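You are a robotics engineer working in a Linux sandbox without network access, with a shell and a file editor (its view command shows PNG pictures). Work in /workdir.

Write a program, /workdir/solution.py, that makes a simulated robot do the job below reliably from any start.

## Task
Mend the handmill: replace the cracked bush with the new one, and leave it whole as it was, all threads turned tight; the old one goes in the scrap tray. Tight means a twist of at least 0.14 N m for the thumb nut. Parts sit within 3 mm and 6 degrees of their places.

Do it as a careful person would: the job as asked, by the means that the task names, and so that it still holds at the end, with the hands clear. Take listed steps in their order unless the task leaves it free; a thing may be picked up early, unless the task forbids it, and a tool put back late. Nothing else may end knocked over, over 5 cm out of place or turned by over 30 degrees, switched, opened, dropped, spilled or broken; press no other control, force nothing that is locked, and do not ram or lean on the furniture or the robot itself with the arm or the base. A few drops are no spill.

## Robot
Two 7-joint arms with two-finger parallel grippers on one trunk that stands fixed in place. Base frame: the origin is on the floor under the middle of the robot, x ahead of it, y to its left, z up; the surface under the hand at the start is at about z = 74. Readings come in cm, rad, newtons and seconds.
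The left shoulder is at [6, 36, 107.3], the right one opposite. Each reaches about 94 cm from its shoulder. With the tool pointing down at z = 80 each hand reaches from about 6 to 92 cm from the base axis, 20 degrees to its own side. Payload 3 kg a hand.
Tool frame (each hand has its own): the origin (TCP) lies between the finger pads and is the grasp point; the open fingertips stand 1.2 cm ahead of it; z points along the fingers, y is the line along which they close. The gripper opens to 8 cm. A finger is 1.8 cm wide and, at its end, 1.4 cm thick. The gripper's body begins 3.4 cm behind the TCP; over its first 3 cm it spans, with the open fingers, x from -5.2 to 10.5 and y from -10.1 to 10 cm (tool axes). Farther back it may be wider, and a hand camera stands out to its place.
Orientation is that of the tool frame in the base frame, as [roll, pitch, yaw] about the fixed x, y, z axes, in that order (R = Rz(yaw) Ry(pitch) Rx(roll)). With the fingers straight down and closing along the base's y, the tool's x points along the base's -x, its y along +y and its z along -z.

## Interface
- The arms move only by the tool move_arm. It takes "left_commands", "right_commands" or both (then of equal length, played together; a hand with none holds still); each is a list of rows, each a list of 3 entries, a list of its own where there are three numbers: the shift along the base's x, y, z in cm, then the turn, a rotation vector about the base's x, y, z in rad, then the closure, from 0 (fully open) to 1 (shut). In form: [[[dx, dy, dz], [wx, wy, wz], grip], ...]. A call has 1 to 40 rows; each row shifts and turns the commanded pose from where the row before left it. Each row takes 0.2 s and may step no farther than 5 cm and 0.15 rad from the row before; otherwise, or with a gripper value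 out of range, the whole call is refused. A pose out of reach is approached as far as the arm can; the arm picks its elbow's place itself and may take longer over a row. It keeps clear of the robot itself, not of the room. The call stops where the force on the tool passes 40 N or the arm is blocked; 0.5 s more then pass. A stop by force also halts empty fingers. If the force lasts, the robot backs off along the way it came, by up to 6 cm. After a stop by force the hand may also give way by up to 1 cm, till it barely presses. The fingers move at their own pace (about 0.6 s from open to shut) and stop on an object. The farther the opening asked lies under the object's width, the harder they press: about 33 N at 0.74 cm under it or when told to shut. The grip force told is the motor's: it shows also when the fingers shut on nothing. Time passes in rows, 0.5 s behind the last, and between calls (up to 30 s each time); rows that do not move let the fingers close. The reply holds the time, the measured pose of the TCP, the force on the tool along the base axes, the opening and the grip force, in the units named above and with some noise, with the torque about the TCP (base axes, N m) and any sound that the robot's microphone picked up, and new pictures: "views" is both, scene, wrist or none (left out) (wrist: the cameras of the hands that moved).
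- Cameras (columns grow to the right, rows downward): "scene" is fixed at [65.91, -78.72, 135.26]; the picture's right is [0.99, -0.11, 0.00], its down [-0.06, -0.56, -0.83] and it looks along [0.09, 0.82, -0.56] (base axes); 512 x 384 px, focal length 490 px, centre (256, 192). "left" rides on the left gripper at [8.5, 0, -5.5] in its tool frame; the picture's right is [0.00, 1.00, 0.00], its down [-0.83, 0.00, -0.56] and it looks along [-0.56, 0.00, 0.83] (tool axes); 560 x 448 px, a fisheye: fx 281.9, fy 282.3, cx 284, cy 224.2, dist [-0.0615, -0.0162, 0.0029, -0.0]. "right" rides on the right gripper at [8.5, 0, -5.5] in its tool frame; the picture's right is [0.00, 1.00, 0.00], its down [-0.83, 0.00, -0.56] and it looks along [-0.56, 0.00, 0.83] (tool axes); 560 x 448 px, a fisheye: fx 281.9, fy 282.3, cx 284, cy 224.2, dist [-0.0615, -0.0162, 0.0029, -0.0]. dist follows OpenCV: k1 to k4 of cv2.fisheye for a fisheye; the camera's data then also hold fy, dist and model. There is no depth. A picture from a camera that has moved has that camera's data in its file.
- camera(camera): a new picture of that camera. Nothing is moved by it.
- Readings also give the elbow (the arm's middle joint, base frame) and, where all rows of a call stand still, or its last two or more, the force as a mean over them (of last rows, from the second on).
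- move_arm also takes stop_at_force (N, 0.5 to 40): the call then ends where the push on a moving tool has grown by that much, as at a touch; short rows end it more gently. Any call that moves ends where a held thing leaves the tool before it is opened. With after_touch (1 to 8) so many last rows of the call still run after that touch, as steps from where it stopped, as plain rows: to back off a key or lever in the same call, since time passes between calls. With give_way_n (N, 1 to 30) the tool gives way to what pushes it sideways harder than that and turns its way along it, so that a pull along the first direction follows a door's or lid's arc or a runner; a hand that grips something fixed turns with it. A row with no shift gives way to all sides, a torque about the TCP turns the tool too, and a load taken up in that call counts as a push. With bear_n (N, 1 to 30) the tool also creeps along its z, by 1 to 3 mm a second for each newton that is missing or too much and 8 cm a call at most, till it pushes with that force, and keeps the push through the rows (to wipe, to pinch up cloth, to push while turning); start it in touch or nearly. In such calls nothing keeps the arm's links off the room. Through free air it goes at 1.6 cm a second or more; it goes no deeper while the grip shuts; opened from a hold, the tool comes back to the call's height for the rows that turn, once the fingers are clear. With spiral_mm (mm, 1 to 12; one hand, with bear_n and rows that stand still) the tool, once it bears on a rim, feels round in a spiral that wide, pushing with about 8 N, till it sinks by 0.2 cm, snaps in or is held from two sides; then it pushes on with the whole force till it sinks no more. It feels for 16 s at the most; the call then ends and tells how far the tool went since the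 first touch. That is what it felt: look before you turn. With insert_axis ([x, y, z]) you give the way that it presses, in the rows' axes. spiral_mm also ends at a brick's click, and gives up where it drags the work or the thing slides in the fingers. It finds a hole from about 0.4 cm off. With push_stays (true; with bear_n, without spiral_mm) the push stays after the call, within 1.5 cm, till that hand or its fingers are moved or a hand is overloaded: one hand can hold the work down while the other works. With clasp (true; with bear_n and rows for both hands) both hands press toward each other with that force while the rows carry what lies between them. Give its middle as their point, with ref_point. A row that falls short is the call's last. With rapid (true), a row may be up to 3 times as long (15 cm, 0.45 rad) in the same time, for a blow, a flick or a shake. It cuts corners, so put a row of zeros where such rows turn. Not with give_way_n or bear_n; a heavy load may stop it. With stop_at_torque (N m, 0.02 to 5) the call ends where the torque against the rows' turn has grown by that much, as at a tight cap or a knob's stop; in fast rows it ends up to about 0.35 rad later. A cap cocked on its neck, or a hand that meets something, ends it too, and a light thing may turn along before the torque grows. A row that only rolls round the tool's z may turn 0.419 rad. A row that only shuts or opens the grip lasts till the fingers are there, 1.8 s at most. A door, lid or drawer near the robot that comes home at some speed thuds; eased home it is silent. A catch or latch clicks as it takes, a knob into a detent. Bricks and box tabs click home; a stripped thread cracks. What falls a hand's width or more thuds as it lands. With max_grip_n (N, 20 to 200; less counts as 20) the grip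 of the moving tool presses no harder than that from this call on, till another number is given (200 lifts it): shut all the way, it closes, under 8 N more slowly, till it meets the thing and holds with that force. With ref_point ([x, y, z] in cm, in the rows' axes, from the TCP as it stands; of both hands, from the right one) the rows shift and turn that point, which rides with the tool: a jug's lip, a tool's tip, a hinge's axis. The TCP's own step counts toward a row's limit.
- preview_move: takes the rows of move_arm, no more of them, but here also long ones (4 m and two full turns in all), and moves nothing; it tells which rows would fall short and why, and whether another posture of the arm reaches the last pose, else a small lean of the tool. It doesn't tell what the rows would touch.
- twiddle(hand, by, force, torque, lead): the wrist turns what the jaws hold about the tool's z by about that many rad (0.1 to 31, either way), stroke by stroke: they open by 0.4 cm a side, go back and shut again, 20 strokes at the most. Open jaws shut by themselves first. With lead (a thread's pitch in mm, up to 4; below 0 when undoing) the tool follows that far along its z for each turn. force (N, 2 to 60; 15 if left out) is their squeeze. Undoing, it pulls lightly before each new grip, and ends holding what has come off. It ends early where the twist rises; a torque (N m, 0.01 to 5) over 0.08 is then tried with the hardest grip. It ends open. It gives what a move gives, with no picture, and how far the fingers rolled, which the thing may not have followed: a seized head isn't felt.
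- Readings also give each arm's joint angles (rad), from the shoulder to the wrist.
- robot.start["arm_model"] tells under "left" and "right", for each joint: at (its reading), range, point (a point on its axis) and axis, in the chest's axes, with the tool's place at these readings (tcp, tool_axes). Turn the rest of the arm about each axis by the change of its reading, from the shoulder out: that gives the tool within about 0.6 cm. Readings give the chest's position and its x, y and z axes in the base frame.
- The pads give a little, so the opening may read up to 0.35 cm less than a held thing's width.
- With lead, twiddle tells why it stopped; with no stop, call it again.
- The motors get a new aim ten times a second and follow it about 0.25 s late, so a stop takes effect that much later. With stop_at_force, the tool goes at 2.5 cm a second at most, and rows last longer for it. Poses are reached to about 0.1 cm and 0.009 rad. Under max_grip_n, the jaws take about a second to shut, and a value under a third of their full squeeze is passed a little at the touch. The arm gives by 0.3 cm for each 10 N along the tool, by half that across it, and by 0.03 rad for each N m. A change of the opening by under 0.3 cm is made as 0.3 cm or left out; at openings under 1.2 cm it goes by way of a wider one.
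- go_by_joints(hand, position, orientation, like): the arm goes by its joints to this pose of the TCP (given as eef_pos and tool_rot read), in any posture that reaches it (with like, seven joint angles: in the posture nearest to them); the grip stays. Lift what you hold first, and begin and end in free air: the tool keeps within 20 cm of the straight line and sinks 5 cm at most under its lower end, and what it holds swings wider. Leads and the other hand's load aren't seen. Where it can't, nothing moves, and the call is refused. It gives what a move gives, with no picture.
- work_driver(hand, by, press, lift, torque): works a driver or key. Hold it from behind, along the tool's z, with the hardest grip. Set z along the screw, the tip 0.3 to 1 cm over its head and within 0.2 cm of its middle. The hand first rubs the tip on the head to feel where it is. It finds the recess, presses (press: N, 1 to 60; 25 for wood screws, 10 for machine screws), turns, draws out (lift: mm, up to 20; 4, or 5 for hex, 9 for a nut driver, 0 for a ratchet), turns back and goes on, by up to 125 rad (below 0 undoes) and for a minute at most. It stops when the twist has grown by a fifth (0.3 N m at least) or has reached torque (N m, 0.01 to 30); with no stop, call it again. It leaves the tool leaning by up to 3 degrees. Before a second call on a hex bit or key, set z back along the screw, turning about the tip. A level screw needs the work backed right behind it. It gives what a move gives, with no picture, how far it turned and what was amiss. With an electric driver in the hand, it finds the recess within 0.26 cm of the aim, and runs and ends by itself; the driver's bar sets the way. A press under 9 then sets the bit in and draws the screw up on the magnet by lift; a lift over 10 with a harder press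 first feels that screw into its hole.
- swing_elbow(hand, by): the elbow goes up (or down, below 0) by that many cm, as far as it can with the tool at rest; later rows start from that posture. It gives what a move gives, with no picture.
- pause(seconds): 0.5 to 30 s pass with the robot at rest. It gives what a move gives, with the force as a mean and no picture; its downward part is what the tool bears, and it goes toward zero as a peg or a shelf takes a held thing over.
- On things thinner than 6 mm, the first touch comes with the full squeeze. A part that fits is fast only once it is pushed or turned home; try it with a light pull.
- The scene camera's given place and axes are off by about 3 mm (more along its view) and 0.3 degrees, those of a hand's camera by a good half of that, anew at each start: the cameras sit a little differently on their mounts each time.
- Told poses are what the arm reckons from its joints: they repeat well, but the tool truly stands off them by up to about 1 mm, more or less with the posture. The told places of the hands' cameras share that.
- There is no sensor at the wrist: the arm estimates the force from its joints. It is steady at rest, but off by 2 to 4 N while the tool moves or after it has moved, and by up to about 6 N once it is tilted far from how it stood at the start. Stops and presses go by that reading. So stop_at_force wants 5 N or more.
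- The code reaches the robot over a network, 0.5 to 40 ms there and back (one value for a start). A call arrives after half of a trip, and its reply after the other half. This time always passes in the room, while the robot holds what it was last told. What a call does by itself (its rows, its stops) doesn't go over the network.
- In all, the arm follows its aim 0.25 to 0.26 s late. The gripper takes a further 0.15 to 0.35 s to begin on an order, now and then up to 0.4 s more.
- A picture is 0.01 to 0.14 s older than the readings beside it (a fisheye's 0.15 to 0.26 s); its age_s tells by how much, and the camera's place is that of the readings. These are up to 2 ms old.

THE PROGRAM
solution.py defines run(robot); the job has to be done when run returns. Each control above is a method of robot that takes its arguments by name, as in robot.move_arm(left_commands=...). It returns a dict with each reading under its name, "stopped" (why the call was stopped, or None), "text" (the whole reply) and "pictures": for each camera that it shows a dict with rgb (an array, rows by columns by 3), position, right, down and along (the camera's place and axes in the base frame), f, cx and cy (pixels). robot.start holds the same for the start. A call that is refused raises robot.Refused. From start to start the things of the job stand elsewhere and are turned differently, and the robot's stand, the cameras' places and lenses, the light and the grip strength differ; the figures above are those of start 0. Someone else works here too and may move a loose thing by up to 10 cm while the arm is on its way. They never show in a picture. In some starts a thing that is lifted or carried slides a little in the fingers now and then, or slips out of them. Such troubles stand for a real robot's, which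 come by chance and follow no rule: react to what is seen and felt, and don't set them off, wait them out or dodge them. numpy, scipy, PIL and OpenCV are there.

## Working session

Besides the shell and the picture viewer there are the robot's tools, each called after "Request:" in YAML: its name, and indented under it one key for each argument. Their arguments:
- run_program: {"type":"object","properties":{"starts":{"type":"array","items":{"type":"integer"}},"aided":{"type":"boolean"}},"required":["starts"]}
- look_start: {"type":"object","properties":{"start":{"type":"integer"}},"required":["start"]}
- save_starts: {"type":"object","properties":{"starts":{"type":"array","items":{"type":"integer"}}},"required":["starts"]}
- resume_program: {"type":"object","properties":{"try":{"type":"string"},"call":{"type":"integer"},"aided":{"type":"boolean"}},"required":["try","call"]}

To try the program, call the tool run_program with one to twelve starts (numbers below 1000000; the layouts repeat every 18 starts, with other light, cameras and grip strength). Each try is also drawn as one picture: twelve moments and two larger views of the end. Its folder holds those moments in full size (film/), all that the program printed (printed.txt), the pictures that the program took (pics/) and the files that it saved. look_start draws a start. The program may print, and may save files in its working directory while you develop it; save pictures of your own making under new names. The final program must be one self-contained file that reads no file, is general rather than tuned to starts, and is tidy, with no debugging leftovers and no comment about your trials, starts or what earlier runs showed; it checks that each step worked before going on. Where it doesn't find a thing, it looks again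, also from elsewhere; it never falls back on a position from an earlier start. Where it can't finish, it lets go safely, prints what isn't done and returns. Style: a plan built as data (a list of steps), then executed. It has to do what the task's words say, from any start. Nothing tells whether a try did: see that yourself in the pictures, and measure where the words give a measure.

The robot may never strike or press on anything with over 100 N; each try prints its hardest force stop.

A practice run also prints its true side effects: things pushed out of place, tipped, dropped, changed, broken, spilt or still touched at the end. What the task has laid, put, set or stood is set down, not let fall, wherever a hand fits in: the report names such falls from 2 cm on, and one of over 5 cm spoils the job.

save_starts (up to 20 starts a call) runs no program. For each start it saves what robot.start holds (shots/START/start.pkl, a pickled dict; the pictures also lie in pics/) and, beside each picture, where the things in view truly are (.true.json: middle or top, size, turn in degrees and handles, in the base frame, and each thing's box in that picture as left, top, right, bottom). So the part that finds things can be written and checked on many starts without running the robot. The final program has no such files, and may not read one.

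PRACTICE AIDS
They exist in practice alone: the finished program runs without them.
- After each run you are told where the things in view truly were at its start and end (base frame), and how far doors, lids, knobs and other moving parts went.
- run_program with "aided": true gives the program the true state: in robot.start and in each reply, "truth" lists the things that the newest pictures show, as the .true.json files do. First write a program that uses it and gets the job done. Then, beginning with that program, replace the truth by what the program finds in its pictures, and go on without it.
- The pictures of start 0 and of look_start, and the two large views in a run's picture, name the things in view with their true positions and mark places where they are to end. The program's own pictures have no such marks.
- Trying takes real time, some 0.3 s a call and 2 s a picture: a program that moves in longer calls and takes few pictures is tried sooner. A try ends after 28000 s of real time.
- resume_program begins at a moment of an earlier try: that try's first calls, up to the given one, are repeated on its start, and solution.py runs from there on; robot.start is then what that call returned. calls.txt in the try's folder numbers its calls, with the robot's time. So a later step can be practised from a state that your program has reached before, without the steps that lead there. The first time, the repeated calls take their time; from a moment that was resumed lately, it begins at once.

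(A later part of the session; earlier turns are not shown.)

```bash
cd /workdir && ls && wc -l src/* && cat build.sh && cat src/g_job.py
```

```text
__pycache__
build.sh
dev
pics
runs
shots
solution.py
src
start0
tmp
  237 src/a_shapes.py
  146 src/b_view.py
  125 src/c_find.py
  171 src/d_arm.py
  211 src/e_scene.py
  236 src/f_plan.py
  578 src/g_job.py
 1704 total
#!/bin/bash
# build.sh [dev [scenario files]]
cd /workdir
if [ "$1" = dev ]; then shift; cat src/*.py dev/harness.py "$@" > solution.py; else cat src/*.py > solution.py; fi
python3 -m py_compile solution.py && wc -l solution.py


# ---------------------------------------------------------------- the work

STATIONS = [(56, 22, 111, 0), (70, 12, 106, -25), (52, 8, 104, 30)]
PROBES = sorted(grid(0.46, 0.15), key=lambda shift: math.hypot(shift[0], 1.3 * shift[1]))
TIGHT = 0.14
TRIES = 8


class Job:
    def __init__(self, robot):
        self.arms = [Arm(robot, 'left'), Arm(robot, 'right')]
        self.scene = Scene()
        self.planner = Planner(self.scene, self.arms)
        self.load = None
        self.dropped = set()

    # moving

    def make_way(self, arm):
        """Takes the other hand out of this one's way."""
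        for other in self.arms:
            if other is not arm and not np.allclose(other.aim, other.home, atol=0.1):
                self.go_home(other)

    def go_home(self, arm):
        try:
            self.fly(arm, arm.home, None)
        except Trouble:
            arm.go(raised(arm.aim, max(self.scene.top() + 12.0 - arm.aim[2, 3], 0.0)))
            if arm.pose[2, 3] < self.scene.top() + 8.0:
                raise
            arm.unwind()
        if arm.is_wound:
            arm.unwind()

    def choose(self, options):
        """The first option whose poses its arm says it can go through: (arm, choice), or None."""
        for arm, poses, choice in itertools.islice(options, 30):
            self.make_way(arm)
            if arm.previews_well(poses):
                return arm, choice
        return None

    def travel(self, arm, goal, opening=None):
        """Takes a hand to a pose through free air."""
        self.make_way(arm)
        self.fly(arm, goal, opening)

    def fly(self, arm, goal, opening):
        load = self.load if self.load and self.load.arm is arm else None
        stopped = arm.follow(self.planner.route(arm, goal, load))
        self.check_load()
        if stopped:
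            raise Trouble('the %s hand was stopped on its way: %s' % (arm.side, stopped))
        if opening is not None and opening != arm.opening:
            arm.set_fingers(opening)

    def hover(self, arm, tool, opening, name):
        """Brings the open hand above a part, after a look from above all things; returns a close picture."""
        height = max(HOVER, self.scene.top() + 3.0 - tool[2, 3])
        self.travel(arm, raised(tool, height), opening)
        view = arm.look()
        self.confirm_neighbours(view, name)
        if height > HOVER + 2.0:
            arm.go(raised(tool, HOVER), step=2.5)
            view = arm.look()
        return view

    def come_down(self, arm, tool):
        """Brings the open hand down around a part, feeling its way for the last of it."""
        arm.go(raised(tool, arm.aim[2, 3] - tool[2, 3]))
        if arm.go(raised(tool, 4.5), step=1.5) or arm.go(tool, step=0.5, stop_at_force=10):
            arm.feel(4.0, force=20, step=0.5)
            raise Trouble('the %s hand met something on its way down' % arm.side)
        arm.settle(tool)

    # looking

    def overview(self, station):
        views = []
        for arm in self.arms:
            x, y, z, yaw = station
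            self.travel(arm, frame([x, y * arm.sign, z], down(yaw * arm.sign)), opening=8.0)
            views.append(arm.look())
        return views

    def look_at(self, point, arms, count):
        """Up to so many pictures of a point from different sides."""
        views = []
        while len(views) < count:
            option = self.planner.lookout(point, arms, views) or self.planner.lookout(point, arms, views, apart=18.0)
            if option is None:
                break
            self.travel(*option, opening=8.0)
            views.append(option[0].look())
        return views

    def cargo(self):
        return [Thing(SHAPES[self.load.name], self.load.arm.pose @ self.load.pose)] if self.load else []

    def lose(self, name):
        self.scene.missing.add(name)
        raise Trouble('the %s is not where it was' % name)

    def confirm(self, name, view):
        """Measures a thing anew where it is thought to be; returns how it has shifted."""
        before = self.scene.poses[name]
        pose, share = self.scene.measure(name, view, self.cargo())
        if share < GOOD_FIT:
            self.lose(name)
        self.scene.put(name, pose)
        return pose @ inverse(before)

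    def confirm_neighbours(self, view, *but):
        """Makes sure that the things near the hand are still where they were."""
        scene = self.scene
        for name, pose in scene.poses.items():
            if name in but or name in scene.missing or (name in PARTS and scene.place_of(name) != 'table'):
                continue
            shown = len(outline(SHAPES[name], pose, view, [*scene.things(name), *self.cargo()])[0])
            if (level_distance(pose[:3, 3], view.hand.pose[:3, 3]) < 24 and shown > 0.6 * len(SHAPES[name].fixed_edges)
                    and scene.measure(name, view, self.cargo())[1] < 0.25):
                self.lose(name)

    def inspect(self, name, place):
        """Looks closely at a place; yields the share and the pose of what may be the part there."""
        scene = self.scene
        views = self.look_at(place, self.arms, 2)
        if not views:
            return
        spots = scene.spots(views, name, place)
        nearest = next((spot for spot in spots if level_distance(spot, place) < 5), place)
        for spot in [nearest] + [spot for spot in spots[:1] if 5 < level_distance(spot, place) < 16]:
            pose, share = scene.identify(name, spot, views)
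            if share > GOOD_FIT and scene.is_credible(name, pose, views):
                yield share, pose

    def sightings(self, name, near, views):
        """Inspects what the views show, then the place itself, then the whole table."""
        tried = []
        for station in [None, *STATIONS]:
            views = self.overview(station) if station else views
            places = [place for place in (self.scene.spots(views, name, near) if views else [])
                      if min(level_distance(place, arm.shoulder) for arm in self.arms) < 98
                      and all(level_distance(place, other) > 2 for other in tried)][:3]
            tried += places
            for place in places + [near + 1.5 * UP] * (station is None):
                yield from self.inspect(name, place)

    def find_part(self, name, near, views):
        """Finds a part: the first thing that surely is it, or else the likeliest."""
        best = (0.0, None)
        for sighting in self.sightings(name, near, views):
            best = max(best, sighting, key=lambda found: found[0])
            if best[0] > SURE_FIT:
                break
        if best[1] is None:
            raise Trouble('the %s is nowhere to be seen' % name)
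        self.scene.put(name, self.scene.levelled(name, best[1]))

    def search(self, name):
        """Looks for a thing around the place it was last seen at, then all over the table."""
        last = np.array([*self.scene.poses[name][:2, 3], TABLE])
        last = last + self.scene.ground(last) * UP
        views = self.look_at(last + 10 * UP, self.arms, 2)
        if name in PARTS:
            return self.find_part(name, last, views)
        find = self.find_mill if name == 'bed' else self.find_tray
        if not (views and find(views)) and not any(find(self.overview(station)) for station in STATIONS):
            raise Trouble('the %s is nowhere to be seen' % name)

    def find_tray(self, views):
        pose = self.scene.find_tray(views)
        if pose is not None:
            self.scene.put('tray', pose)
        return pose is not None

    def find_mill(self, views):
        """Finds the bed in the views and measures it from close by, with the runner if that is on it."""
        scene = self.scene
        pose = scene.find_bed(views)
        if pose is None:
            return False
        scene.put('bed', pose)
        scene.missing.add('bed')
        close = self.measure_bed(min(self.arms, key=lambda arm: level_distance(arm.shoulder, pose[:3, 3])))
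        if close and 'runner' in scene.stack():
            runner, share = scene.turn_runner(scene.on_axis(PLATEAU), close, [0, 0, 0, 0, 0, 4])
            if share > GOOD_FIT:
                scene.put('runner', runner)
                scene.runner_yaw = heading(runner[:3, 0])
        return bool(close)

    def measure_bed(self, arm):
        """Measures the bed from three sides, and with it how the hand's camera sits on its mount.

        Returns the pictures, or None if they don't show the bed.
        """
        scene, mount = self.scene, arm.mount.copy()
        views = self.look_at(scene.on_axis(12.5)[:3, 3], [arm], 3)
        others, doubt = scene.things('bed'), [0.4, 0.4, 0, 0, 0, 0]
        if not views:
            return None
        pose, _ = best_fit(BED, [scene.poses['bed']], views, grid(2.5, 0.2), doubt, others)
        pose, share = fit(BED, pose, views, doubt, others, mount_doubt=[0.15] * 6)
        if share < GOOD_FIT:
            arm.mount[:] = mount
            return None
        scene.put('bed', pose)
        arm.calibrated = True
        return views

    def calibrate(self, arm):
        if not self.measure_bed(arm):
            self.lose('bed')

    # holding

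    def check_load(self):
        """Raises if the part that was held has left the fingers."""
        load = self.load
        if load and load.arm.gap < 1.3:
            self.load = None
            self.scene.poses[load.name] = load.arm.pose @ load.pose
            self.scene.missing.add(load.name)
            self.dropped.add(load.name)
            raise Trouble('the %s slipped out of the fingers' % load.name)

    def measure_load(self):
        """Measures how the part sits in the fingers, where it may have slid; returns the picture."""
        arm, name = self.load.arm, self.load.name
        view = arm.look()
        self.check_load()
        pose, doubt = arm.pose @ self.load.pose, [0.3, 0.3, 0.3, 3, 3, 3 * (name == 'runner')]
        across = unit(np.cross(arm.pose[:3, 1], UP))
        slides = np.array([z * UP + x * across for z in np.arange(-3.0, 0.61, 0.12) for x in np.arange(-0.48, 0.49, 0.12)])
        best, share = best_fit(SHAPES[name], [pose], [view], slides, doubt, self.scene.things())
        if share < 0.7:
            pitched = [arm.pose @ frame(axes=turn([0, pitch, 0])) @ self.load.pose for pitch in range(-30, 31, 6)]
            other = best_fit(SHAPES[name], pitched, [view], slides, doubt, self.scene.things())
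            best, share = other if other[1] > share + 0.05 else (best, share)
        if share > 0.45:
            self.load = self.load._replace(pose=inverse(arm.pose) @ best)
        return view

    def take_hold(self, arm, name, width):
        """Shuts the fingers on a part, which centres it between them."""
        arm.set_fingers(0.0)
        if abs(arm.gap - width) > 0.75:
            arm.set_fingers(width + FINGER_PLAY)
            self.lose(name)
        pose = squared(name, inverse(arm.pose) @ self.scene.poses.pop(name))
        self.load = Load(arm, name, pose, max(width, arm.gap))

    def pick(self, name, grip):
        scene, arm = self.scene, grip.arm
        scene.put(name, grip.pose)
        place = scene.place_of(name)
        view = self.hover(arm, grip.tool, grip.width + FINGER_PLAY, 'bed' if place == 'spindle' else name)
        shift = self.confirm('bed', view) if place == 'spindle' else self.confirm(name, view)
        if place == 'spindle' and name == 'runner':
            shift = self.confirm(name, view) @ shift
        self.come_down(arm, shift @ grip.tool)
        self.take_hold(arm, name, grip.width)
        if place in ('spindle', 'mill'):
            rise = SPINDLE_TIP + 0.5 - PARTS[name].seat - PARTS[name].mouth if place == 'spindle' else 2.5
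            stuck = arm.feel(rise, force=25, step=0.5)
            self.check_load()
            if stuck:
                self.let_go()
                scene.missing.add(name)
                raise Trouble('the %s is caught on the mill' % name)

    def let_go(self):
        """Opens the fingers where the part is."""
        arm, name, pose, width = self.load
        self.scene.put(name, arm.pose @ pose)
        arm.set_fingers(min(width + FINGER_PLAY, 8.0))
        self.load = None

    def load_above(self, target):
        """How far the held part's lowest point is above where it is in the target pose."""
        shape = SHAPES[self.load.name]
        return shape.lowest(self.load.arm.pose @ self.load.pose) - shape.lowest(target)

    def lower(self, target):
        """Lowers the held part until it rests where it is meant to."""
        arm, tool = self.load.arm, target @ inverse(self.load.pose)
        arm.go(raised(tool, arm.aim[2, 3] - tool[2, 3]), step=1.0)
        for _ in range(4):
            above = self.load_above(target)
            touched = above > 1.7 and arm.feel(1.5 - above, step=0.5) or arm.feel(-min(above, 1.5) - 1.0)
            self.check_load()
            if touched and self.load_above(target) > 0.3:
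                self.measure_load()
            if touched and self.load_above(target) < 0.6:
                return
        raise Trouble('the %s does not come to rest' % self.load.name)

    def slip_over_spindle(self, target):
        """Lowers the held part onto the spindle; where it lands on the tip, tries again a little aside."""
        arm, part = self.load.arm, PARTS[self.load.name]
        start, mouth = SPINDLE_TIP + 0.5 - part.mouth - part.seat, part.mouth * UP
        for probe in PROBES:
            tool = target @ inverse(self.load.pose)
            if not arm.reaches(raised(tool, start), spare=0.3):
                tool = frame(apply(target, mouth) - apply(arm.aim @ self.load.pose, mouth)) @ arm.aim
            tool = raised(frame(yawed(heading(tool[:3, 1]) - 90) @ probe) @ tool, start)
            arm.go(raised(tool, max(arm.aim[2, 3] - tool[2, 3], 0)), step=1.0)
            arm.go(tool, step=0.5, stop_at_force=7)
            self.check_load()
            arm.settle(tool, apply(self.load.pose, mouth))
            above = start
            for force in (7.0, 13.0):
                arm.feel(-above - 0.15, force)
                self.check_load()
                self.measure_load()
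                above = (arm.pose @ self.load.pose - target)[2, 3]
                if above < 0.25 or (above < start - 1.5 and self.load_above(target) < 0.2):
                    return
                if above > start - 0.9:
                    break
            arm.feel(start - above, force=25, step=0.5)
            self.check_load()
        raise Trouble('the %s does not go onto the spindle' % self.load.name)

    def put_down(self, goal, target):
        scene, (arm, name, _, _) = self.scene, self.load
        rise = self.planner.rise(name, goal) if goal == 'spindle' else 4.0
        self.travel(arm, raised(target @ inverse(self.load.pose), 3.0 if name == 'thumb nut' else rise))
        view = self.measure_load()
        holder = {'spindle': 'bed', 'tray': 'tray'}.get(goal)
        if holder:
            target = self.confirm(holder, view) @ target
        self.confirm_neighbours(view, holder)
        (self.slip_over_spindle if goal == 'spindle' else self.lower)(target)
        self.let_go()
        self.dropped.discard(name)
        scene.put(name, settled(name, target))
        if arm.go(raised(arm.aim, HOVER), step=1.5):
            raise Trouble('the %s hand was held back' % arm.side)
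        self.confirm(name, arm.look())

    def unload(self, goals):
        """Sets the held part down at the first of the goals that its hand can serve."""
        for goal in goals:
            option = self.planner.setting(self.load, goal, self.load.arm.pose[:3, 3])
            if option and (goal != 'spindle' or self.load.arm.calibrated):
                return self.put_down(goal, option[1])
        raise Trouble('there is no place to set the %s down' % self.load.name)

    # turning the nut

    def at_nut(self):
        """Brings a hand's open fingers around the nut; returns the hand and its pose there."""
        while (way := self.choose(self.planner.wrenches())) and not way[0].calibrated:
            self.calibrate(way[0])
        if way is None:
            raise Trouble('no hand can turn the nut')
        arm, tool = way
        view = self.hover(arm, tool, NUT_OPENING + 0.6, 'bed')
        tool = self.confirm('bed', view) @ tool
        self.confirm('runner', view)
        self.come_down(arm, tool)
        return arm, arm.aim

    def strokes_between(self, height):
        """How many strokes the nut is away from this height on the thread."""
        return int(abs(self.scene.poses['thumb nut'][2, 3] - TABLE - height) / PITCH * 360 / STROKE)

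    def strokes(self, arm, middle, sense, count, push=0.0):
        """Turns the nut by so many strokes, anticlockwise for sense 1, pushing it down by so much."""
        swing = 20.5 if lean(middle) > 179.5 and not push else 8.0
        first, last = spun(middle, -sense * STROKE / 2), spun(middle, sense * STROKE / 2)
        pushed = [raised(first, -push)] if push else []
        forth = [first, *pushed, *arm.way(raised(first, -push), raised(last, -push), swing=swing)]
        back = [forth[-1], *arm.way(forth[-1], first, swing=swing)]
        for done in range(0, count, 4):
            poses = [arm.aim, *arm.way(arm.aim, first), *forth]
            openings = [NUT_OPENING] * (len(poses) - len(forth)) + [0.0] * len(forth)
            more = min(count - done, 4) - 1
            openings += ([NUT_OPENING] * len(back) + [0.0] * len(forth)) * more
            if arm.follow(poses + (back + forth) * more, openings) or abs(arm.gap - PARTS['thumb nut'].width) > 0.4:
                arm.set_fingers(NUT_OPENING + 0.6)
                self.lose('thumb nut')

    @staticmethod
    def comes_off(arm):
        """Pulls lightly at the nut, and goes on lifting if it follows."""
        start, before = arm.aim, arm.pose[2, 3]
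        arm.go(raised(start, 0.3), step=0.1)
        if arm.pose[2, 3] - before > 0.15 and not arm.feel(1.0, step=0.15):
            return True
        arm.go(start, step=0.2)
        return False

    @staticmethod
    def slow_stroke(arm, middle, opening):
        """A tightening stroke in short steps; returns the gaps and the twists read after them."""
        arm.set_fingers(NUT_OPENING)
        arm.go(spun(middle, STROKE / 2))
        arm.set_fingers(opening)
        readings = []
        for angle in np.linspace(STROKE / 2, -STROKE / 2, 9)[1:]:
            arm.go(spun(middle, angle), swing=4.0)
            readings.append((arm.gap, arm.reading('ft_torque')[2]))
        return np.transpose(readings)

    def is_tight(self, arm, middle):
        """A tight nut stands while the pads ride over its knurl, and bears more than the twist asked."""
        gaps, twists = self.slow_stroke(arm, middle, 0.0)
        if (gaps - np.minimum.accumulate(gaps)).max() < 0.035:
            return False
        _, idle = self.slow_stroke(arm, middle, NUT_OPENING)
        return np.mean(twists - idle) > TIGHT

    def nut_height(self, arm):
        """Lets go of the nut and measures how far it stands above its seat."""
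        scene = self.scene
        arm.set_fingers(NUT_OPENING + 0.6)
        arm.go(raised(arm.aim, HOVER), step=1.5)
        view = arm.look()
        self.confirm('bed', view)
        pose, share = best_fit(NUT, [scene.on_axis(NUT_SEAT)], [view], np.outer(np.arange(-0.3, 1.6, 0.1), UP),
                               [0.02, 0.02, 0.3, 0, 0, 0], scene.things('thumb nut'))
        if share < GOOD_FIT:
            self.lose('thumb nut')
        scene.put('thumb nut', pose)
        return pose[2, 3] - TABLE - NUT_SEAT

    # the steps

    def take_stock(self):
        scene = self.scene
        for station in STATIONS:
            scene.forget()
            views = self.overview(station)
            scene.chart_table(views)
            bed = scene.find_bed(views)
            if bed is None or not self.find_tray(views):
                continue
            scene.put('bed', bed)
            for name, height in (('cracked bush', PLATEAU), ('runner', PLATEAU), ('thumb nut', NUT_SEAT)):
                scene.put(name, scene.on_axis(height))
            scene.chart_table(views)
            if self.find_mill(views) and scene.runner_yaw is not None:
                return self.find_part('new bush', bed[:3, 3], views)
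        scene.forget()
        raise Trouble('the mill or the tray is nowhere to be seen')

    def unscrew(self):
        name = 'thumb nut'
        if self.load or self.scene.place_of(name) != 'spindle':
            return
        arm, middle = self.at_nut()
        self.strokes(arm, middle, 1, self.strokes_between(THREAD_START) - 6)
        for _ in range(16):
            self.strokes(arm, middle, 1, 3)
            held = inverse(arm.pose) @ self.scene.on_axis(THREAD_START)
            if self.comes_off(arm):
                del self.scene.poses[name]
                self.load = Load(arm, name, held, PARTS[name].width)
                return self.check_load()
        self.nut_height(arm)
        raise Trouble('the thumb nut does not come off')

    def is_at(self, name, goal):
        scene = self.scene
        if self.load or scene.place_of(name) != goal:
            return False
        pose = scene.poses[name]
        if goal == 'spindle':
            askew = name == 'runner' and abs(wrap(heading(pose[:3, 0]) - scene.runner_yaw)) > 4
            return standing(pose) and pose[2, 3] - TABLE < PARTS[name].seat + 0.3 and not askew
        return goal == 'tray' or standing(pose)

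    def bring(self, name, goal):
        """Takes a part to the goal: by way of the table where it must be stood up or change hands.

        A part that has merely fallen into its place is taken up again and set down properly.
        """
        scene, planner = self.scene, self.planner
        for _ in range(6):
            there = self.is_at(name, goal)
            if there and (goal == 'table' or name not in self.dropped):
                return
            stages = [goal] if there else list(dict.fromkeys([goal, 'middle', 'table']))
            if not self.load:
                if goal == 'spindle' and lean(scene.poses[name]) > 35:
                    stages = ['table']
                while stages and not (way := self.choose(planner.transfers(name, stages[0]))):
                    del stages[0]
                if there and not way:
                    return
                if not way:
                    scene.missing.add(name)
                    raise Trouble('no hand can take the %s' % name)
                if 'spindle' in (stages[0], scene.place_of(name)) and not way[0].calibrated:
                    self.calibrate(way[0])
                    continue
                self.pick(name, way[1])
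            self.unload([*stages, 'table'])
        raise Trouble('the %s does not stay where it is put' % name)

    def screw_tight(self):
        self.bring('thumb nut', 'spindle')
        arm, middle = self.at_nut()
        self.strokes(arm, middle, -1, 3, push=0.12)
        self.strokes(arm, middle, -1, self.strokes_between(NUT_SEAT) - 7)
        for _ in range(10):
            if self.is_tight(arm, middle):
                break
            self.strokes(arm, middle, -1, 2)
        else:
            self.nut_height(arm)
            raise Trouble('the thumb nut does not get tight')
        if self.nut_height(arm) > 0.25:
            raise Trouble('the thumb nut is tight above its seat')

    def withdraw(self):
        for arm in self.arms:
            self.go_home(arm)

    # getting over troubles

    def recover(self):
        """Eases the arms, and finds again what has been lost, with both hands free."""
        for arm in self.arms:
            if arm.is_wound and not self.load:
                self.go_home(arm)
        if self.scene.missing and self.load:
            self.unload(['table'])
        for name in SHAPES:
            if name in self.scene.missing and name in self.scene.poses:
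                self.search(name)

    def attempt(self, action, arguments):
        for _ in range(TRIES):
            try:
                self.recover()
                action(self, *arguments)
                return True
            except Trouble as trouble:
                print('   ', trouble)
        return False

    def give_up(self):
        for way_out in (lambda: self.load and self.unload(['table']), lambda: self.load and self.let_go(), self.withdraw):
            try:
                way_out()
            except Trouble as trouble:
                print('   ', trouble)


PLAN = [
    ('find the mill, the tray and the new bush', Job.take_stock),
    ('unscrew the thumb nut', Job.unscrew),
    ('lay the thumb nut aside', Job.bring, 'thumb nut', 'table'),
    ('lift off the runner', Job.bring, 'runner', 'table'),
    ('put the cracked bush in the scrap tray', Job.bring, 'cracked bush', 'tray'),
    ('put the new bush on the spindle', Job.bring, 'new bush', 'spindle'),
    ('put the runner back', Job.bring, 'runner', 'spindle'),
    ('put the thumb nut back and turn it tight', Job.screw_tight),
    ('take the hands away', Job.withdraw),
]


def run(robot):
    job = Job(robot)
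    for index, (title, action, *arguments) in enumerate(PLAN):
        print(title)
        if not job.attempt(action, arguments):
            job.give_up()
            print('Not done:', '; '.join(step[0] for step in PLAN[index:]))
            return
    print('Done: the handmill is mended.')
```

```bash
cd /workdir && cat src/d_arm.py src/f_plan.py
```

```text
# ---------------------------------------------------------------- the arms

class Trouble(Exception):
    """A step didn't go as planned; it may work when it is begun again."""


@functools.lru_cache(maxsize=20000)
def down(yaw, tilt=0.0, roll=0.0):
    """Tool axes with the fingers down and the camera behind them as seen along yaw; tilt lowers the camera."""
    return yawed(yaw) @ turn([0, -tilt, 0]) @ np.diag([-1.0, 1.0, -1.0]) @ turn([roll, 0, 0])


def raised(pose, height):
    return frame(height * UP) @ pose


def spun(pose, angle):
    return frame(pose[:3, 3], yawed(angle) @ pose[:3, :3])


class Arm:
    """One arm: its readings, the pose it is told to hold, and what it can reach."""

    WRIST_BEHIND, WRIST_ASIDE, WRIST_RADIUS, LENGTH = 20.7, 8.8, 6.2, 71.9

    def __init__(self, robot, side):
        self.robot, self.side = robot, side
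        self.sign = 1 if side == 'left' else -1
        self.shoulder = np.array([6.0, 36.0 * self.sign, 107.3])
        self.home = frame([40, 44 * self.sign, 108], down(0))
        self.reply = robot.start
        self.aim, self.opening = self.pose, 8.0
        self.easy_posture = self.reading('joint angles')
        self.mount, self.calibrated = np.zeros(6), False

    def reading(self, name):
        return np.array(self.reply[f'{self.side}_{name}'], float)

    @property
    def pose(self):
        return frame(self.reading('eef_pos'), Rotation.from_euler('xyz', self.reading('tool_rot')).as_matrix())

    @property
    def gap(self):
        return float(self.reading('finger_gap'))

    @property
    def is_wound(self):
        """Whether the shoulder's joints have turned far against each other, towards their ends."""
        return abs(self.reading('joint angles')[2]) > 1.3

    def outward(self, tool):
        return heading(tool[:3, 3] - self.shoulder)

    def twist(self, tool):
        """The tool's yaw as an angle from the middle of the last joint's range."""
        return wrap(heading(tool[:3, 1]) - 90 - self.outward(tool) + 45 * self.sign)

    def wrist(self, tool):
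        along = tool[:3, 2]
        behind = tool[:3, 3] - self.WRIST_BEHIND * along
        back = self.shoulder - behind
        return behind + self.WRIST_ASIDE * unit(back - (back @ along) * along)

    def reaches(self, tool, spare=0.8):
        stretch = np.linalg.norm(self.wrist(tool) - self.shoulder)
        return 28 < stretch < self.LENGTH - spare and abs(self.twist(tool)) < 152

    def clearance(self, tool, gap, cloud, load=None, floor=TABLE):
        """The least distance of hand, wrist, forearm and load from the floor and the cloud's points."""
        hand, wrist = hand_shape(round(gap, 1)), self.wrist(tool)
        least = min(hand.lowest(tool), wrist[2] - self.WRIST_RADIUS) - floor
        forearm = unit(self.shoulder - wrist)
        beside = cloud - wrist
        beside -= np.clip(beside @ forearm, 0, 35)[:, None] * forearm
        least = min(least, np.linalg.norm(beside, axis=1).min(initial=99) - self.WRIST_RADIUS)
        near = apply(inverse(tool), cloud)
        near = near[np.abs(near[:, :2]).max(axis=1) < 16]
        if len(near):
            least = min(least, hand.distance(near).min())
        if load:
            least = min(least, load.shape.lowest(tool @ load.pose) - floor,
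                        load.shape.distance(apply(inverse(load.pose), near)).min(initial=99))
        return least

    def between(self, start, end, share):
        """A pose on the way from start to end; the hand turns the way its last joint allows."""
        yaws = [self.twist(tool) + self.outward(tool) - 45 * self.sign for tool in (start, end)]
        first, last = (yawed(-yaw) @ tool[:3, :3] for yaw, tool in zip(yaws, (start, end)))
        slant = turn(share * Rotation.from_matrix(last @ first.T).as_rotvec(degrees=True)) @ first
        place = start[:3, 3] + share * (end[:3, 3] - start[:3, 3])
        return frame(place, yawed(yaws[0] + share * (yaws[1] - yaws[0])) @ slant)

    def way(self, start, end, step=4.0, swing=7.5):
        """Poses from start to end, at most a step and a swing apart."""
        turned = sum(np.degrees(Rotation.from_matrix(a[:3, :3] @ b[:3, :3].T).magnitude()) for a, b in
                     itertools.pairwise(self.between(start, end, share) for share in np.linspace(0, 1, 5)))
        count = max(1, math.ceil(max(np.linalg.norm(end[:3, 3] - start[:3, 3]) / step, turned / swing)))
        return [self.between(start, end, (i + 1) / count) for i in range(count)]

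    def rows(self, poses, openings):
        """The rows that lead through the poses, and the pose that the arm is told after them."""
        rows, aim = [], self.aim
        for pose, opening in zip(poses, openings):
            shift = np.round(pose[:3, 3] - aim[:3, 3], 2)
            swing = np.round(Rotation.from_matrix(pose[:3, :3] @ aim[:3, :3].T).as_rotvec(), 3)
            rows.append([shift.tolist(), swing.tolist(), round(1 - opening / 8, 3)])
            aim = frame(aim[:3, 3] + shift, turn(np.degrees(swing)) @ aim[:3, :3])
        return rows, aim

    def follow(self, poses, openings=None, **options):
        """Moves through the poses; returns why the move was stopped, or None."""
        openings = openings or [self.opening] * len(poses)
        for first in range(0, len(poses), 40):
            rows, aim = self.rows(poses[first:first + 40], openings[first:first + 40])
            try:
                self.reply = self.robot.move_arm(**{f'{self.side}_commands': rows}, **options)
            except self.robot.Refused as refusal:
                raise Trouble('a move was refused: %s' % refusal) from refusal
            self.opening = openings[first + len(rows) - 1]
            short = 'out of reach' in self.reply['text'] or np.linalg.norm((self.pose - aim)[:3, 3]) > 1.5
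            stopped = self.reply['stopped'] or ('the arm fell short' if short else None)
            self.aim = self.pose if stopped else aim
            if stopped:
                return stopped
        return None

    def go(self, pose, step=4.0, swing=7.5, **options):
        return self.follow(self.way(self.aim, pose, step, swing), **options)

    def feel(self, height, force=7.0, step=0.25):
        """Moves straight up or down by this much; returns whether something was touched."""
        return bool(self.go(raised(self.aim, height), step, stop_at_force=force))

    def settle(self, pose, point=(0, 0, 0)):
        """Corrects the aim until the readings show a point of the tool's frame where the pose has it."""
        for gain in (0.8, 0.55, 0.4):
            error = apply(pose, point) - apply(self.pose, point)
            if np.linalg.norm(error[:2]) < 0.06 and abs(error[2]) < 0.12:
                return
            self.go(frame(gain * error) @ self.aim, step=1.0)

    def set_fingers(self, opening):
        self.follow([self.aim], [opening])

    def unwind(self):
        """Goes home by the joints, into an easy posture. It needs much free air."""
        try:
            self.reply = self.robot.go_by_joints(
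                hand=self.side, position=self.home[:3, 3].tolist(), like=self.easy_posture.tolist(),
                orientation=Rotation.from_matrix(self.home[:3, :3]).as_euler('xyz').tolist())
        except self.robot.Refused as refusal:
            raise Trouble('a move was refused: %s' % refusal) from refusal
        self.aim = self.pose if self.reply['stopped'] else self.home

    def previews_well(self, poses):
        """Whether the arm could go through all these poses from where it stands."""
        stops = [pose for start, end in itertools.pairwise([self.aim, *poses]) for pose in self.way(start, end, 30, 40)]
        rows, _ = self.rows(stops, [self.opening] * len(stops))
        try:
            return 'every row is in reach' in self.robot.preview_move(**{f'{self.side}_commands': rows[:40]})['text']
        except self.robot.Refused:
            return False

    def look(self):
        """Lets the hand come to rest and takes a picture with its camera."""
        self.follow([self.aim] * 2, views='wrist')
        picture = self.reply['pictures'].get(self.side) or self.robot.camera(camera=self.side)['pictures'][self.side]
        return View(picture, self.mount, Thing(hand_shape(round(self.gap, 1), False), self.pose))


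# ---------------------------------------------------------------- choosing grips and ways

HOVER = 6.5
FINGER_PLAY = 1.4
MOST_TOOL_LEAN = 56.0
STROKE = 60.0
NUT_OPENING = 3.6

# The leans that a part may be let go in at each goal, with their costs. Off upright, it tips as it will.
LEANS = {'spindle': {0: 0}, 'tray': {0: 0, 90: 5},
         'table': {0: 0, 8: 15, 16: 40, 90: 200, 100: 215, 110: 240, **dict.fromkeys((40, 56, 72, 130, 155, 180), 400)}}

# pose: of the part in the tool's frame; width: of the part between the fingers.
Load = namedtuple('Load', 'arm name pose width')


def squared(name, pose):
    """A part's pose in the tool's frame once the flat pads have centred it and turned it square to them."""
    held, axis = apply(pose, PARTS[name].grip if name == 'runner' else SHAPES[name].middle), pose[:3, 2]
    square = turn_onto(axis, axis * ([0, 1, 0] if abs(axis[1]) > 0.71 else [1, 0, 1]))
    return frame(held * [1, 0, 1], square) @ frame(-held) @ pose


class Grip(namedtuple('Grip', 'cost arm tool pose width')):
    """The tool's pose to shut the fingers in, on a part that lies in a pose."""

    def load(self, name, rise=0.0):
        return Load(self.arm, name, squared(name, inverse(raised(self.tool, rise)) @ self.pose), self.width)


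def cheapest(option):
    return option[0]


def standing(pose):
    return lean(pose) < 6


class Planner:
    """Chooses hand poses that are in reach and clear of what the scene holds."""

    def __init__(self, scene, arms):
        self.scene, self.arms = scene, arms

    def is_clear(self, arm, tool, gap, cloud, margin, load=None, floor=TABLE):
        return (arm.clearance(tool, gap, cloud, load, floor) >= margin
                and arm.clearance(raised(tool, 2.0), gap, self.scene.fence + 2.0 * UP) >= 1.5)

    def can_work(self, arm, tool, gap, cloud, rise):
        """Whether the hand can come straight down to the pose from so far above it."""
        return (arm.reaches(tool) and arm.reaches(raised(tool, rise), spare=0.2)
                and all(self.is_clear(arm, raised(tool, height), gap, cloud, 0.2) for height in (0, 1.5, 3.5, rise)))

    def route(self, arm, goal, load=None):
        """Poses that lead to the goal: with a load as low as the things allow, without one above them all."""
        cloud, step = self.scene.cloud(), 2.5 if load else 4.0
        floor = self.scene.floor() if load else self.scene.top()
        gap = load.width if load else arm.opening
        cargo = Thing(SHAPES[load.name], load.pose) if load else None
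        straight = [arm.aim, *arm.way(arm.aim, goal, step)]
        inward = unit((arm.shoulder - straight[len(straight) // 2][:3, 3]) * [1, 1, 0])
        for bow in (0, 8, 16, 28):
            poses = [frame(bow * math.sin(math.pi * i / (len(straight) - 1)) * inward) @ pose
                     for i, pose in enumerate(straight)]
            lifts = [next((lift for lift in np.arange(0, 30, 0.7)
                           if self.is_clear(arm, raised(pose, lift), gap, cloud, 1.6, cargo, floor)), None)
                     for pose in poses]
            if None in lifts:
                continue
            heights = np.array([pose[2, 3] for pose in poses]) + lifts
            for _ in range(len(poses) ** 2):
                heights[1:-1] = np.maximum(heights[1:-1], (heights[:-2] + heights[2:]) / 2)
            poses = [raised(pose, height - pose[2, 3]) for pose, height in zip(poses, heights)]
            if all(arm.reaches(pose, spare=0.0) for pose in poses[1:-1]):
                stops = [arm.aim, poses[0], *poses, poses[-1], goal]
                return [pose for a, b in itertools.pairwise(stops) for pose in arm.way(a, b, step + 0.8, 8.2)]
        raise Trouble('there is no clear way for the %s hand' % arm.side)

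    def lookout(self, point, arms, unlike=(), apart=38.0):
        """A hand and a pose to see the point from, from another side than the views before."""
        cloud, options = self.scene.cloud(), []
        for arm, swing, tilt, back in itertools.product(arms, range(-180, 180, 30), (0, -15, 15, -30, 30),
                                                        (8, 12, 17, 23, 28)):
            axes = down(heading(point - arm.shoulder) + swing, tilt)
            tool = frame(point - back * axes[:, 2], axes)
            cost = back + 0.3 * abs(tilt) + 0.02 * abs(swing) + 0.05 * np.linalg.norm(arm.aim[:3, 3] - point)
            options.append((cost, arm, tool))
        for _, arm, tool in sorted(options, key=cheapest):
            eye = apply(tool, CAMERA)
            front = point + 0.5 * UP + unit(eye - point)
            if (arm.reaches(tool)
                    and all(angle_between(eye - point, view.pose[:3, 3] - point) > apart for view in unlike)
                    and not any(shape.hides(apply(inverse(pose), eye), apply(inverse(pose), [front]))[0]
                                for shape, pose in self.scene.things())
                    and self.is_clear(arm, tool, 8.0, cloud, 3.0, floor=self.scene.floor())):
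                return arm, tool
        return None

    def grips(self, arm, name):
        """The ways to take a part as it lies, before reach and room are asked."""
        part, pose = PARTS[name], self.scene.poses[name]
        on_end = abs(lean(pose) - 90) > 55
        for pose in [pose] if on_end or part.shape is not BUSH else [pose, flipped(pose)]:
            axis = pose[:3, 2]
            if on_end:
                point = apply(pose, part.grip) if axis[2] > 0 else apply(pose, part.shape.middle) + 0.4 * UP
                base = turn_onto(UP * np.sign(axis[2]), axis) if lean(pose) % 179 > 4 else np.eye(3)
                base, yaws = base @ yawed(heading(pose[:3, 0])), range(0, 360, 15)
            else:
                point, yaws = apply(pose, part.shape.middle), range(0, 360, 90)
                base = turn_onto(towards(heading(axis)), axis) @ yawed(heading(axis))
            for yaw, (skew, roll), tilt in itertools.product(yaws, self.askews(name, on_end), range(-100, 101, 4)):
                across = not on_end and yaw % 180 == 90
                axes = yawed(skew) @ base @ down(yaw, tilt, roll)
                slant = math.degrees(math.acos(np.clip(-axes[2, 2], -1, 1)))
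                if slant > (35 if name == 'runner' else MOST_TOOL_LEAN) or (across and abs(skew) + abs(roll) > 20):
                    continue
                tool = frame(point + (0.8 * axis if part.shape is BUSH and not on_end and not across else 0), axes)
                cost = slant * (1.4 if axes[2, 0] < 0 else 1.0) + 0.03 * abs(arm.twist(tool) - 45 * arm.sign)
                cost += 8 * across + 3 * abs(skew) + 4 * abs(roll)
                if name == 'runner':
                    # Its weight turns the runner between the pads unless they close along the peg's offset.
                    lever = abs(math.cos(math.radians(yaw)))
                    cost += 10 * lever + 150 * max(lever - 0.5, 0)
                yield Grip(cost, arm, tool, pose, part.shape.height if across else part.width)

    def askews(self, name, on_end):
        """The skews and rolls by which the fingers may stand off square to a part, which then gives way."""
        if name == 'runner' or self.scene.place_of(name) == 'spindle':
            return [(0, 0)]
        skews = [] if on_end else [20, 40, 60, 80] if name == 'thumb nut' else [20]
        return [(0, 0)] + [(side * skew, side * roll) for side in (1, -1)
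                           for skew, roll in [(0, 12), (0, 24)] + [(skew, 0) for skew in skews]]

    def fitted(self, grip, name, cloud):
        """The grip, raised as little as makes room for the hand; None if it then wouldn't hold."""
        rise = self.rise(name, self.scene.place_of(name))
        reach_below = 1.2 * abs(grip.tool[2, 2]) + 0.9 * abs(grip.tool[2, 0])
        for lift in np.arange(0, reach_below - 0.2, 0.15):
            tool = raised(grip.tool, lift)
            if self.can_work(grip.arm, tool, grip.width + FINGER_PLAY, cloud, rise):
                return grip._replace(cost=grip.cost + 10 * lift, tool=tool)
            if lift > 0 and not grip.arm.reaches(tool):
                break
        return None

    @staticmethod
    def rise(name, place):
        """How far above its grip a part is clear of the spindle, and well seen."""
        return max(HOVER, SPINDLE_TIP + 1.9 - PARTS[name].seat) if place == 'spindle' else HOVER

    @staticmethod
    def stances(load, goal):
        """The leans that the hand could let a part go in at the goal: (cost, lean, the part's axes)."""
        shape, hand = SHAPES[load.name], hand_shape(round(load.width + FINGER_PLAY, 1))
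        axis = down(0) @ load.pose[:3, 2]
        hinge = unit(np.cross(axis, UP)) if abs(axis[2]) < 0.9999 else np.array([0.0, 1.0, 0.0])
        ground = PARTS[load.name].seat * (goal == 'spindle')
        for slant, cost in LEANS['spindle' if load.name == 'runner' else goal if goal in LEANS else 'table'].items():
            axes = turn((angle_between(axis, UP) - slant) * hinge) @ down(0) @ load.pose[:3, :3]
            tool = resting(shape, axes, ground * UP) @ inverse(load.pose)
            if angle_between(tool[:3, 2], -UP) <= MOST_TOOL_LEAN and hand.lowest(tool) > 0.2:
                yield cost, slant, axes

    def settings(self, load, goal, start):
        """The poses a part could be set down in at the goal: (cost, pose)."""
        part, scene, arm = PARTS[load.name], self.scene, load.arm
        if goal == 'spindle':
            spots = [(0.0, scene.on_axis(part.seat)[:3, 3])]
        elif goal == 'tray':
            spots = [(abs(x), apply(scene.poses['tray'], [x, 0, TRAY_FLOOR])) for x in (0, 2, -2)]
        else:
            spots = scene.free_spots(load.name, start, [a.shoulder for a in self.arms if a is arm or goal == 'middle'])
        for (penalty, slant, axes), (cost, place) in itertools.product(list(self.stances(load, goal))[:3], spots):
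            outward = heading(place - arm.shoulder)
            best, weight, swings = outward, 0.03, np.arange(-180, 180, 15)
            if load.name == 'runner' and goal == 'spindle':
                best, swings = scene.runner_yaw - heading(axes[:, 0]), [0]
            elif 30 < slant < 150 and goal != 'tray':
                # A lying part is easiest to stand up when its top faces the shoulder.
                best, weight = outward + 180 - heading(axes[:, 2]), 0.3
            for swing in swings:
                yield cost + penalty + weight * abs(swing), resting(part.shape, yawed(best + swing) @ axes, place)

    def setting(self, load, goal, start):
        """The best pose to set a held part down in at the goal, with its cost; or None."""
        cloud, rise = self.scene.cloud(load.name), self.rise(load.name, goal)
        for cost, pose in sorted(self.settings(load, goal, start), key=cheapest):
            if self.can_work(load.arm, pose @ inverse(load.pose), load.width + FINGER_PLAY, cloud, rise):
                return cost, pose
        return None

    def transfers(self, name, goal):
        """The ways for one hand to take a part to the goal, the best first: (arm, poses on the way, grip)."""
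        start, cloud = self.scene.poses[name][:3, 3], self.scene.cloud(name)
        at_spindle = 'spindle' in (goal, self.scene.place_of(name))
        options, found, settings = [], [], {}
        for grip in (grip for arm in self.arms for grip in self.grips(arm, name) if arm.reaches(grip.tool)):
            grip = grip._replace(cost=grip.cost + 8 * (at_spindle and not grip.arm.calibrated))
            stance = next(self.stances(grip.load(name, rise=0.5), goal), None)
            if stance:
                options.append((grip.cost + stance[0], grip))
        for _, grip in sorted(options, key=cheapest):
            grip = self.fitted(grip, name, cloud)
            if grip is None:
                continue
            load = grip.load(name)
            alike = (grip.arm.side, *np.round(load.pose[:3, 0 if name == 'runner' else 2:], 1).ravel())
            if alike not in settings:
                settings[alike] = self.setting(load, goal, start)
            if settings[alike]:
                found.append((grip.cost + settings[alike][0], grip))
            if len(found) >= 10:
                break
        for _, grip in sorted(found, key=cheapest):
            setting = self.setting(grip.load(name), goal, start)
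            if setting:
                tools = grip.tool, setting[1] @ inverse(grip.load(name).pose)
                yield grip.arm, [raised(tool, rise) for tool in tools for rise in (HOVER, 0)], grip

    def wrenches(self):
        """The ways to turn the nut clear of the peg, the best first: (arm, poses of a stroke, its middle)."""
        point = apply(self.scene.on_axis(THREAD_START), PARTS['thumb nut'].grip)
        peg, cloud = heading(self.scene.poses['runner'][:3, 0]), self.scene.cloud('thumb nut')
        options = [(abs(tilt) + 3 * abs(roll) + 0.01 * abs(swing) + 8 * (not arm.calibrated), arm,
                    frame(point, down(peg + swing, tilt, roll)))
                   for arm, swing, tilt, roll in itertools.product(
                       self.arms, range(-180, 180, 5), range(-24, 25, 4), (0, -2, 2, -4, 4, -6, 6))]
        for _, arm, tool in sorted(options, key=cheapest):
            stroke = [spun(tool, share * STROKE) for share in (-0.5, -0.25, 0, 0.25, 0.5)]
            if (all(arm.reaches(pose, spare=0.5) for pose in stroke)
                    and all(self.is_clear(arm, pose, NUT_OPENING, cloud, 0.3) for pose in stroke)
                    and self.can_work(arm, tool, NUT_OPENING + 0.6, cloud, HOVER)):
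                yield arm, stroke, tool
```

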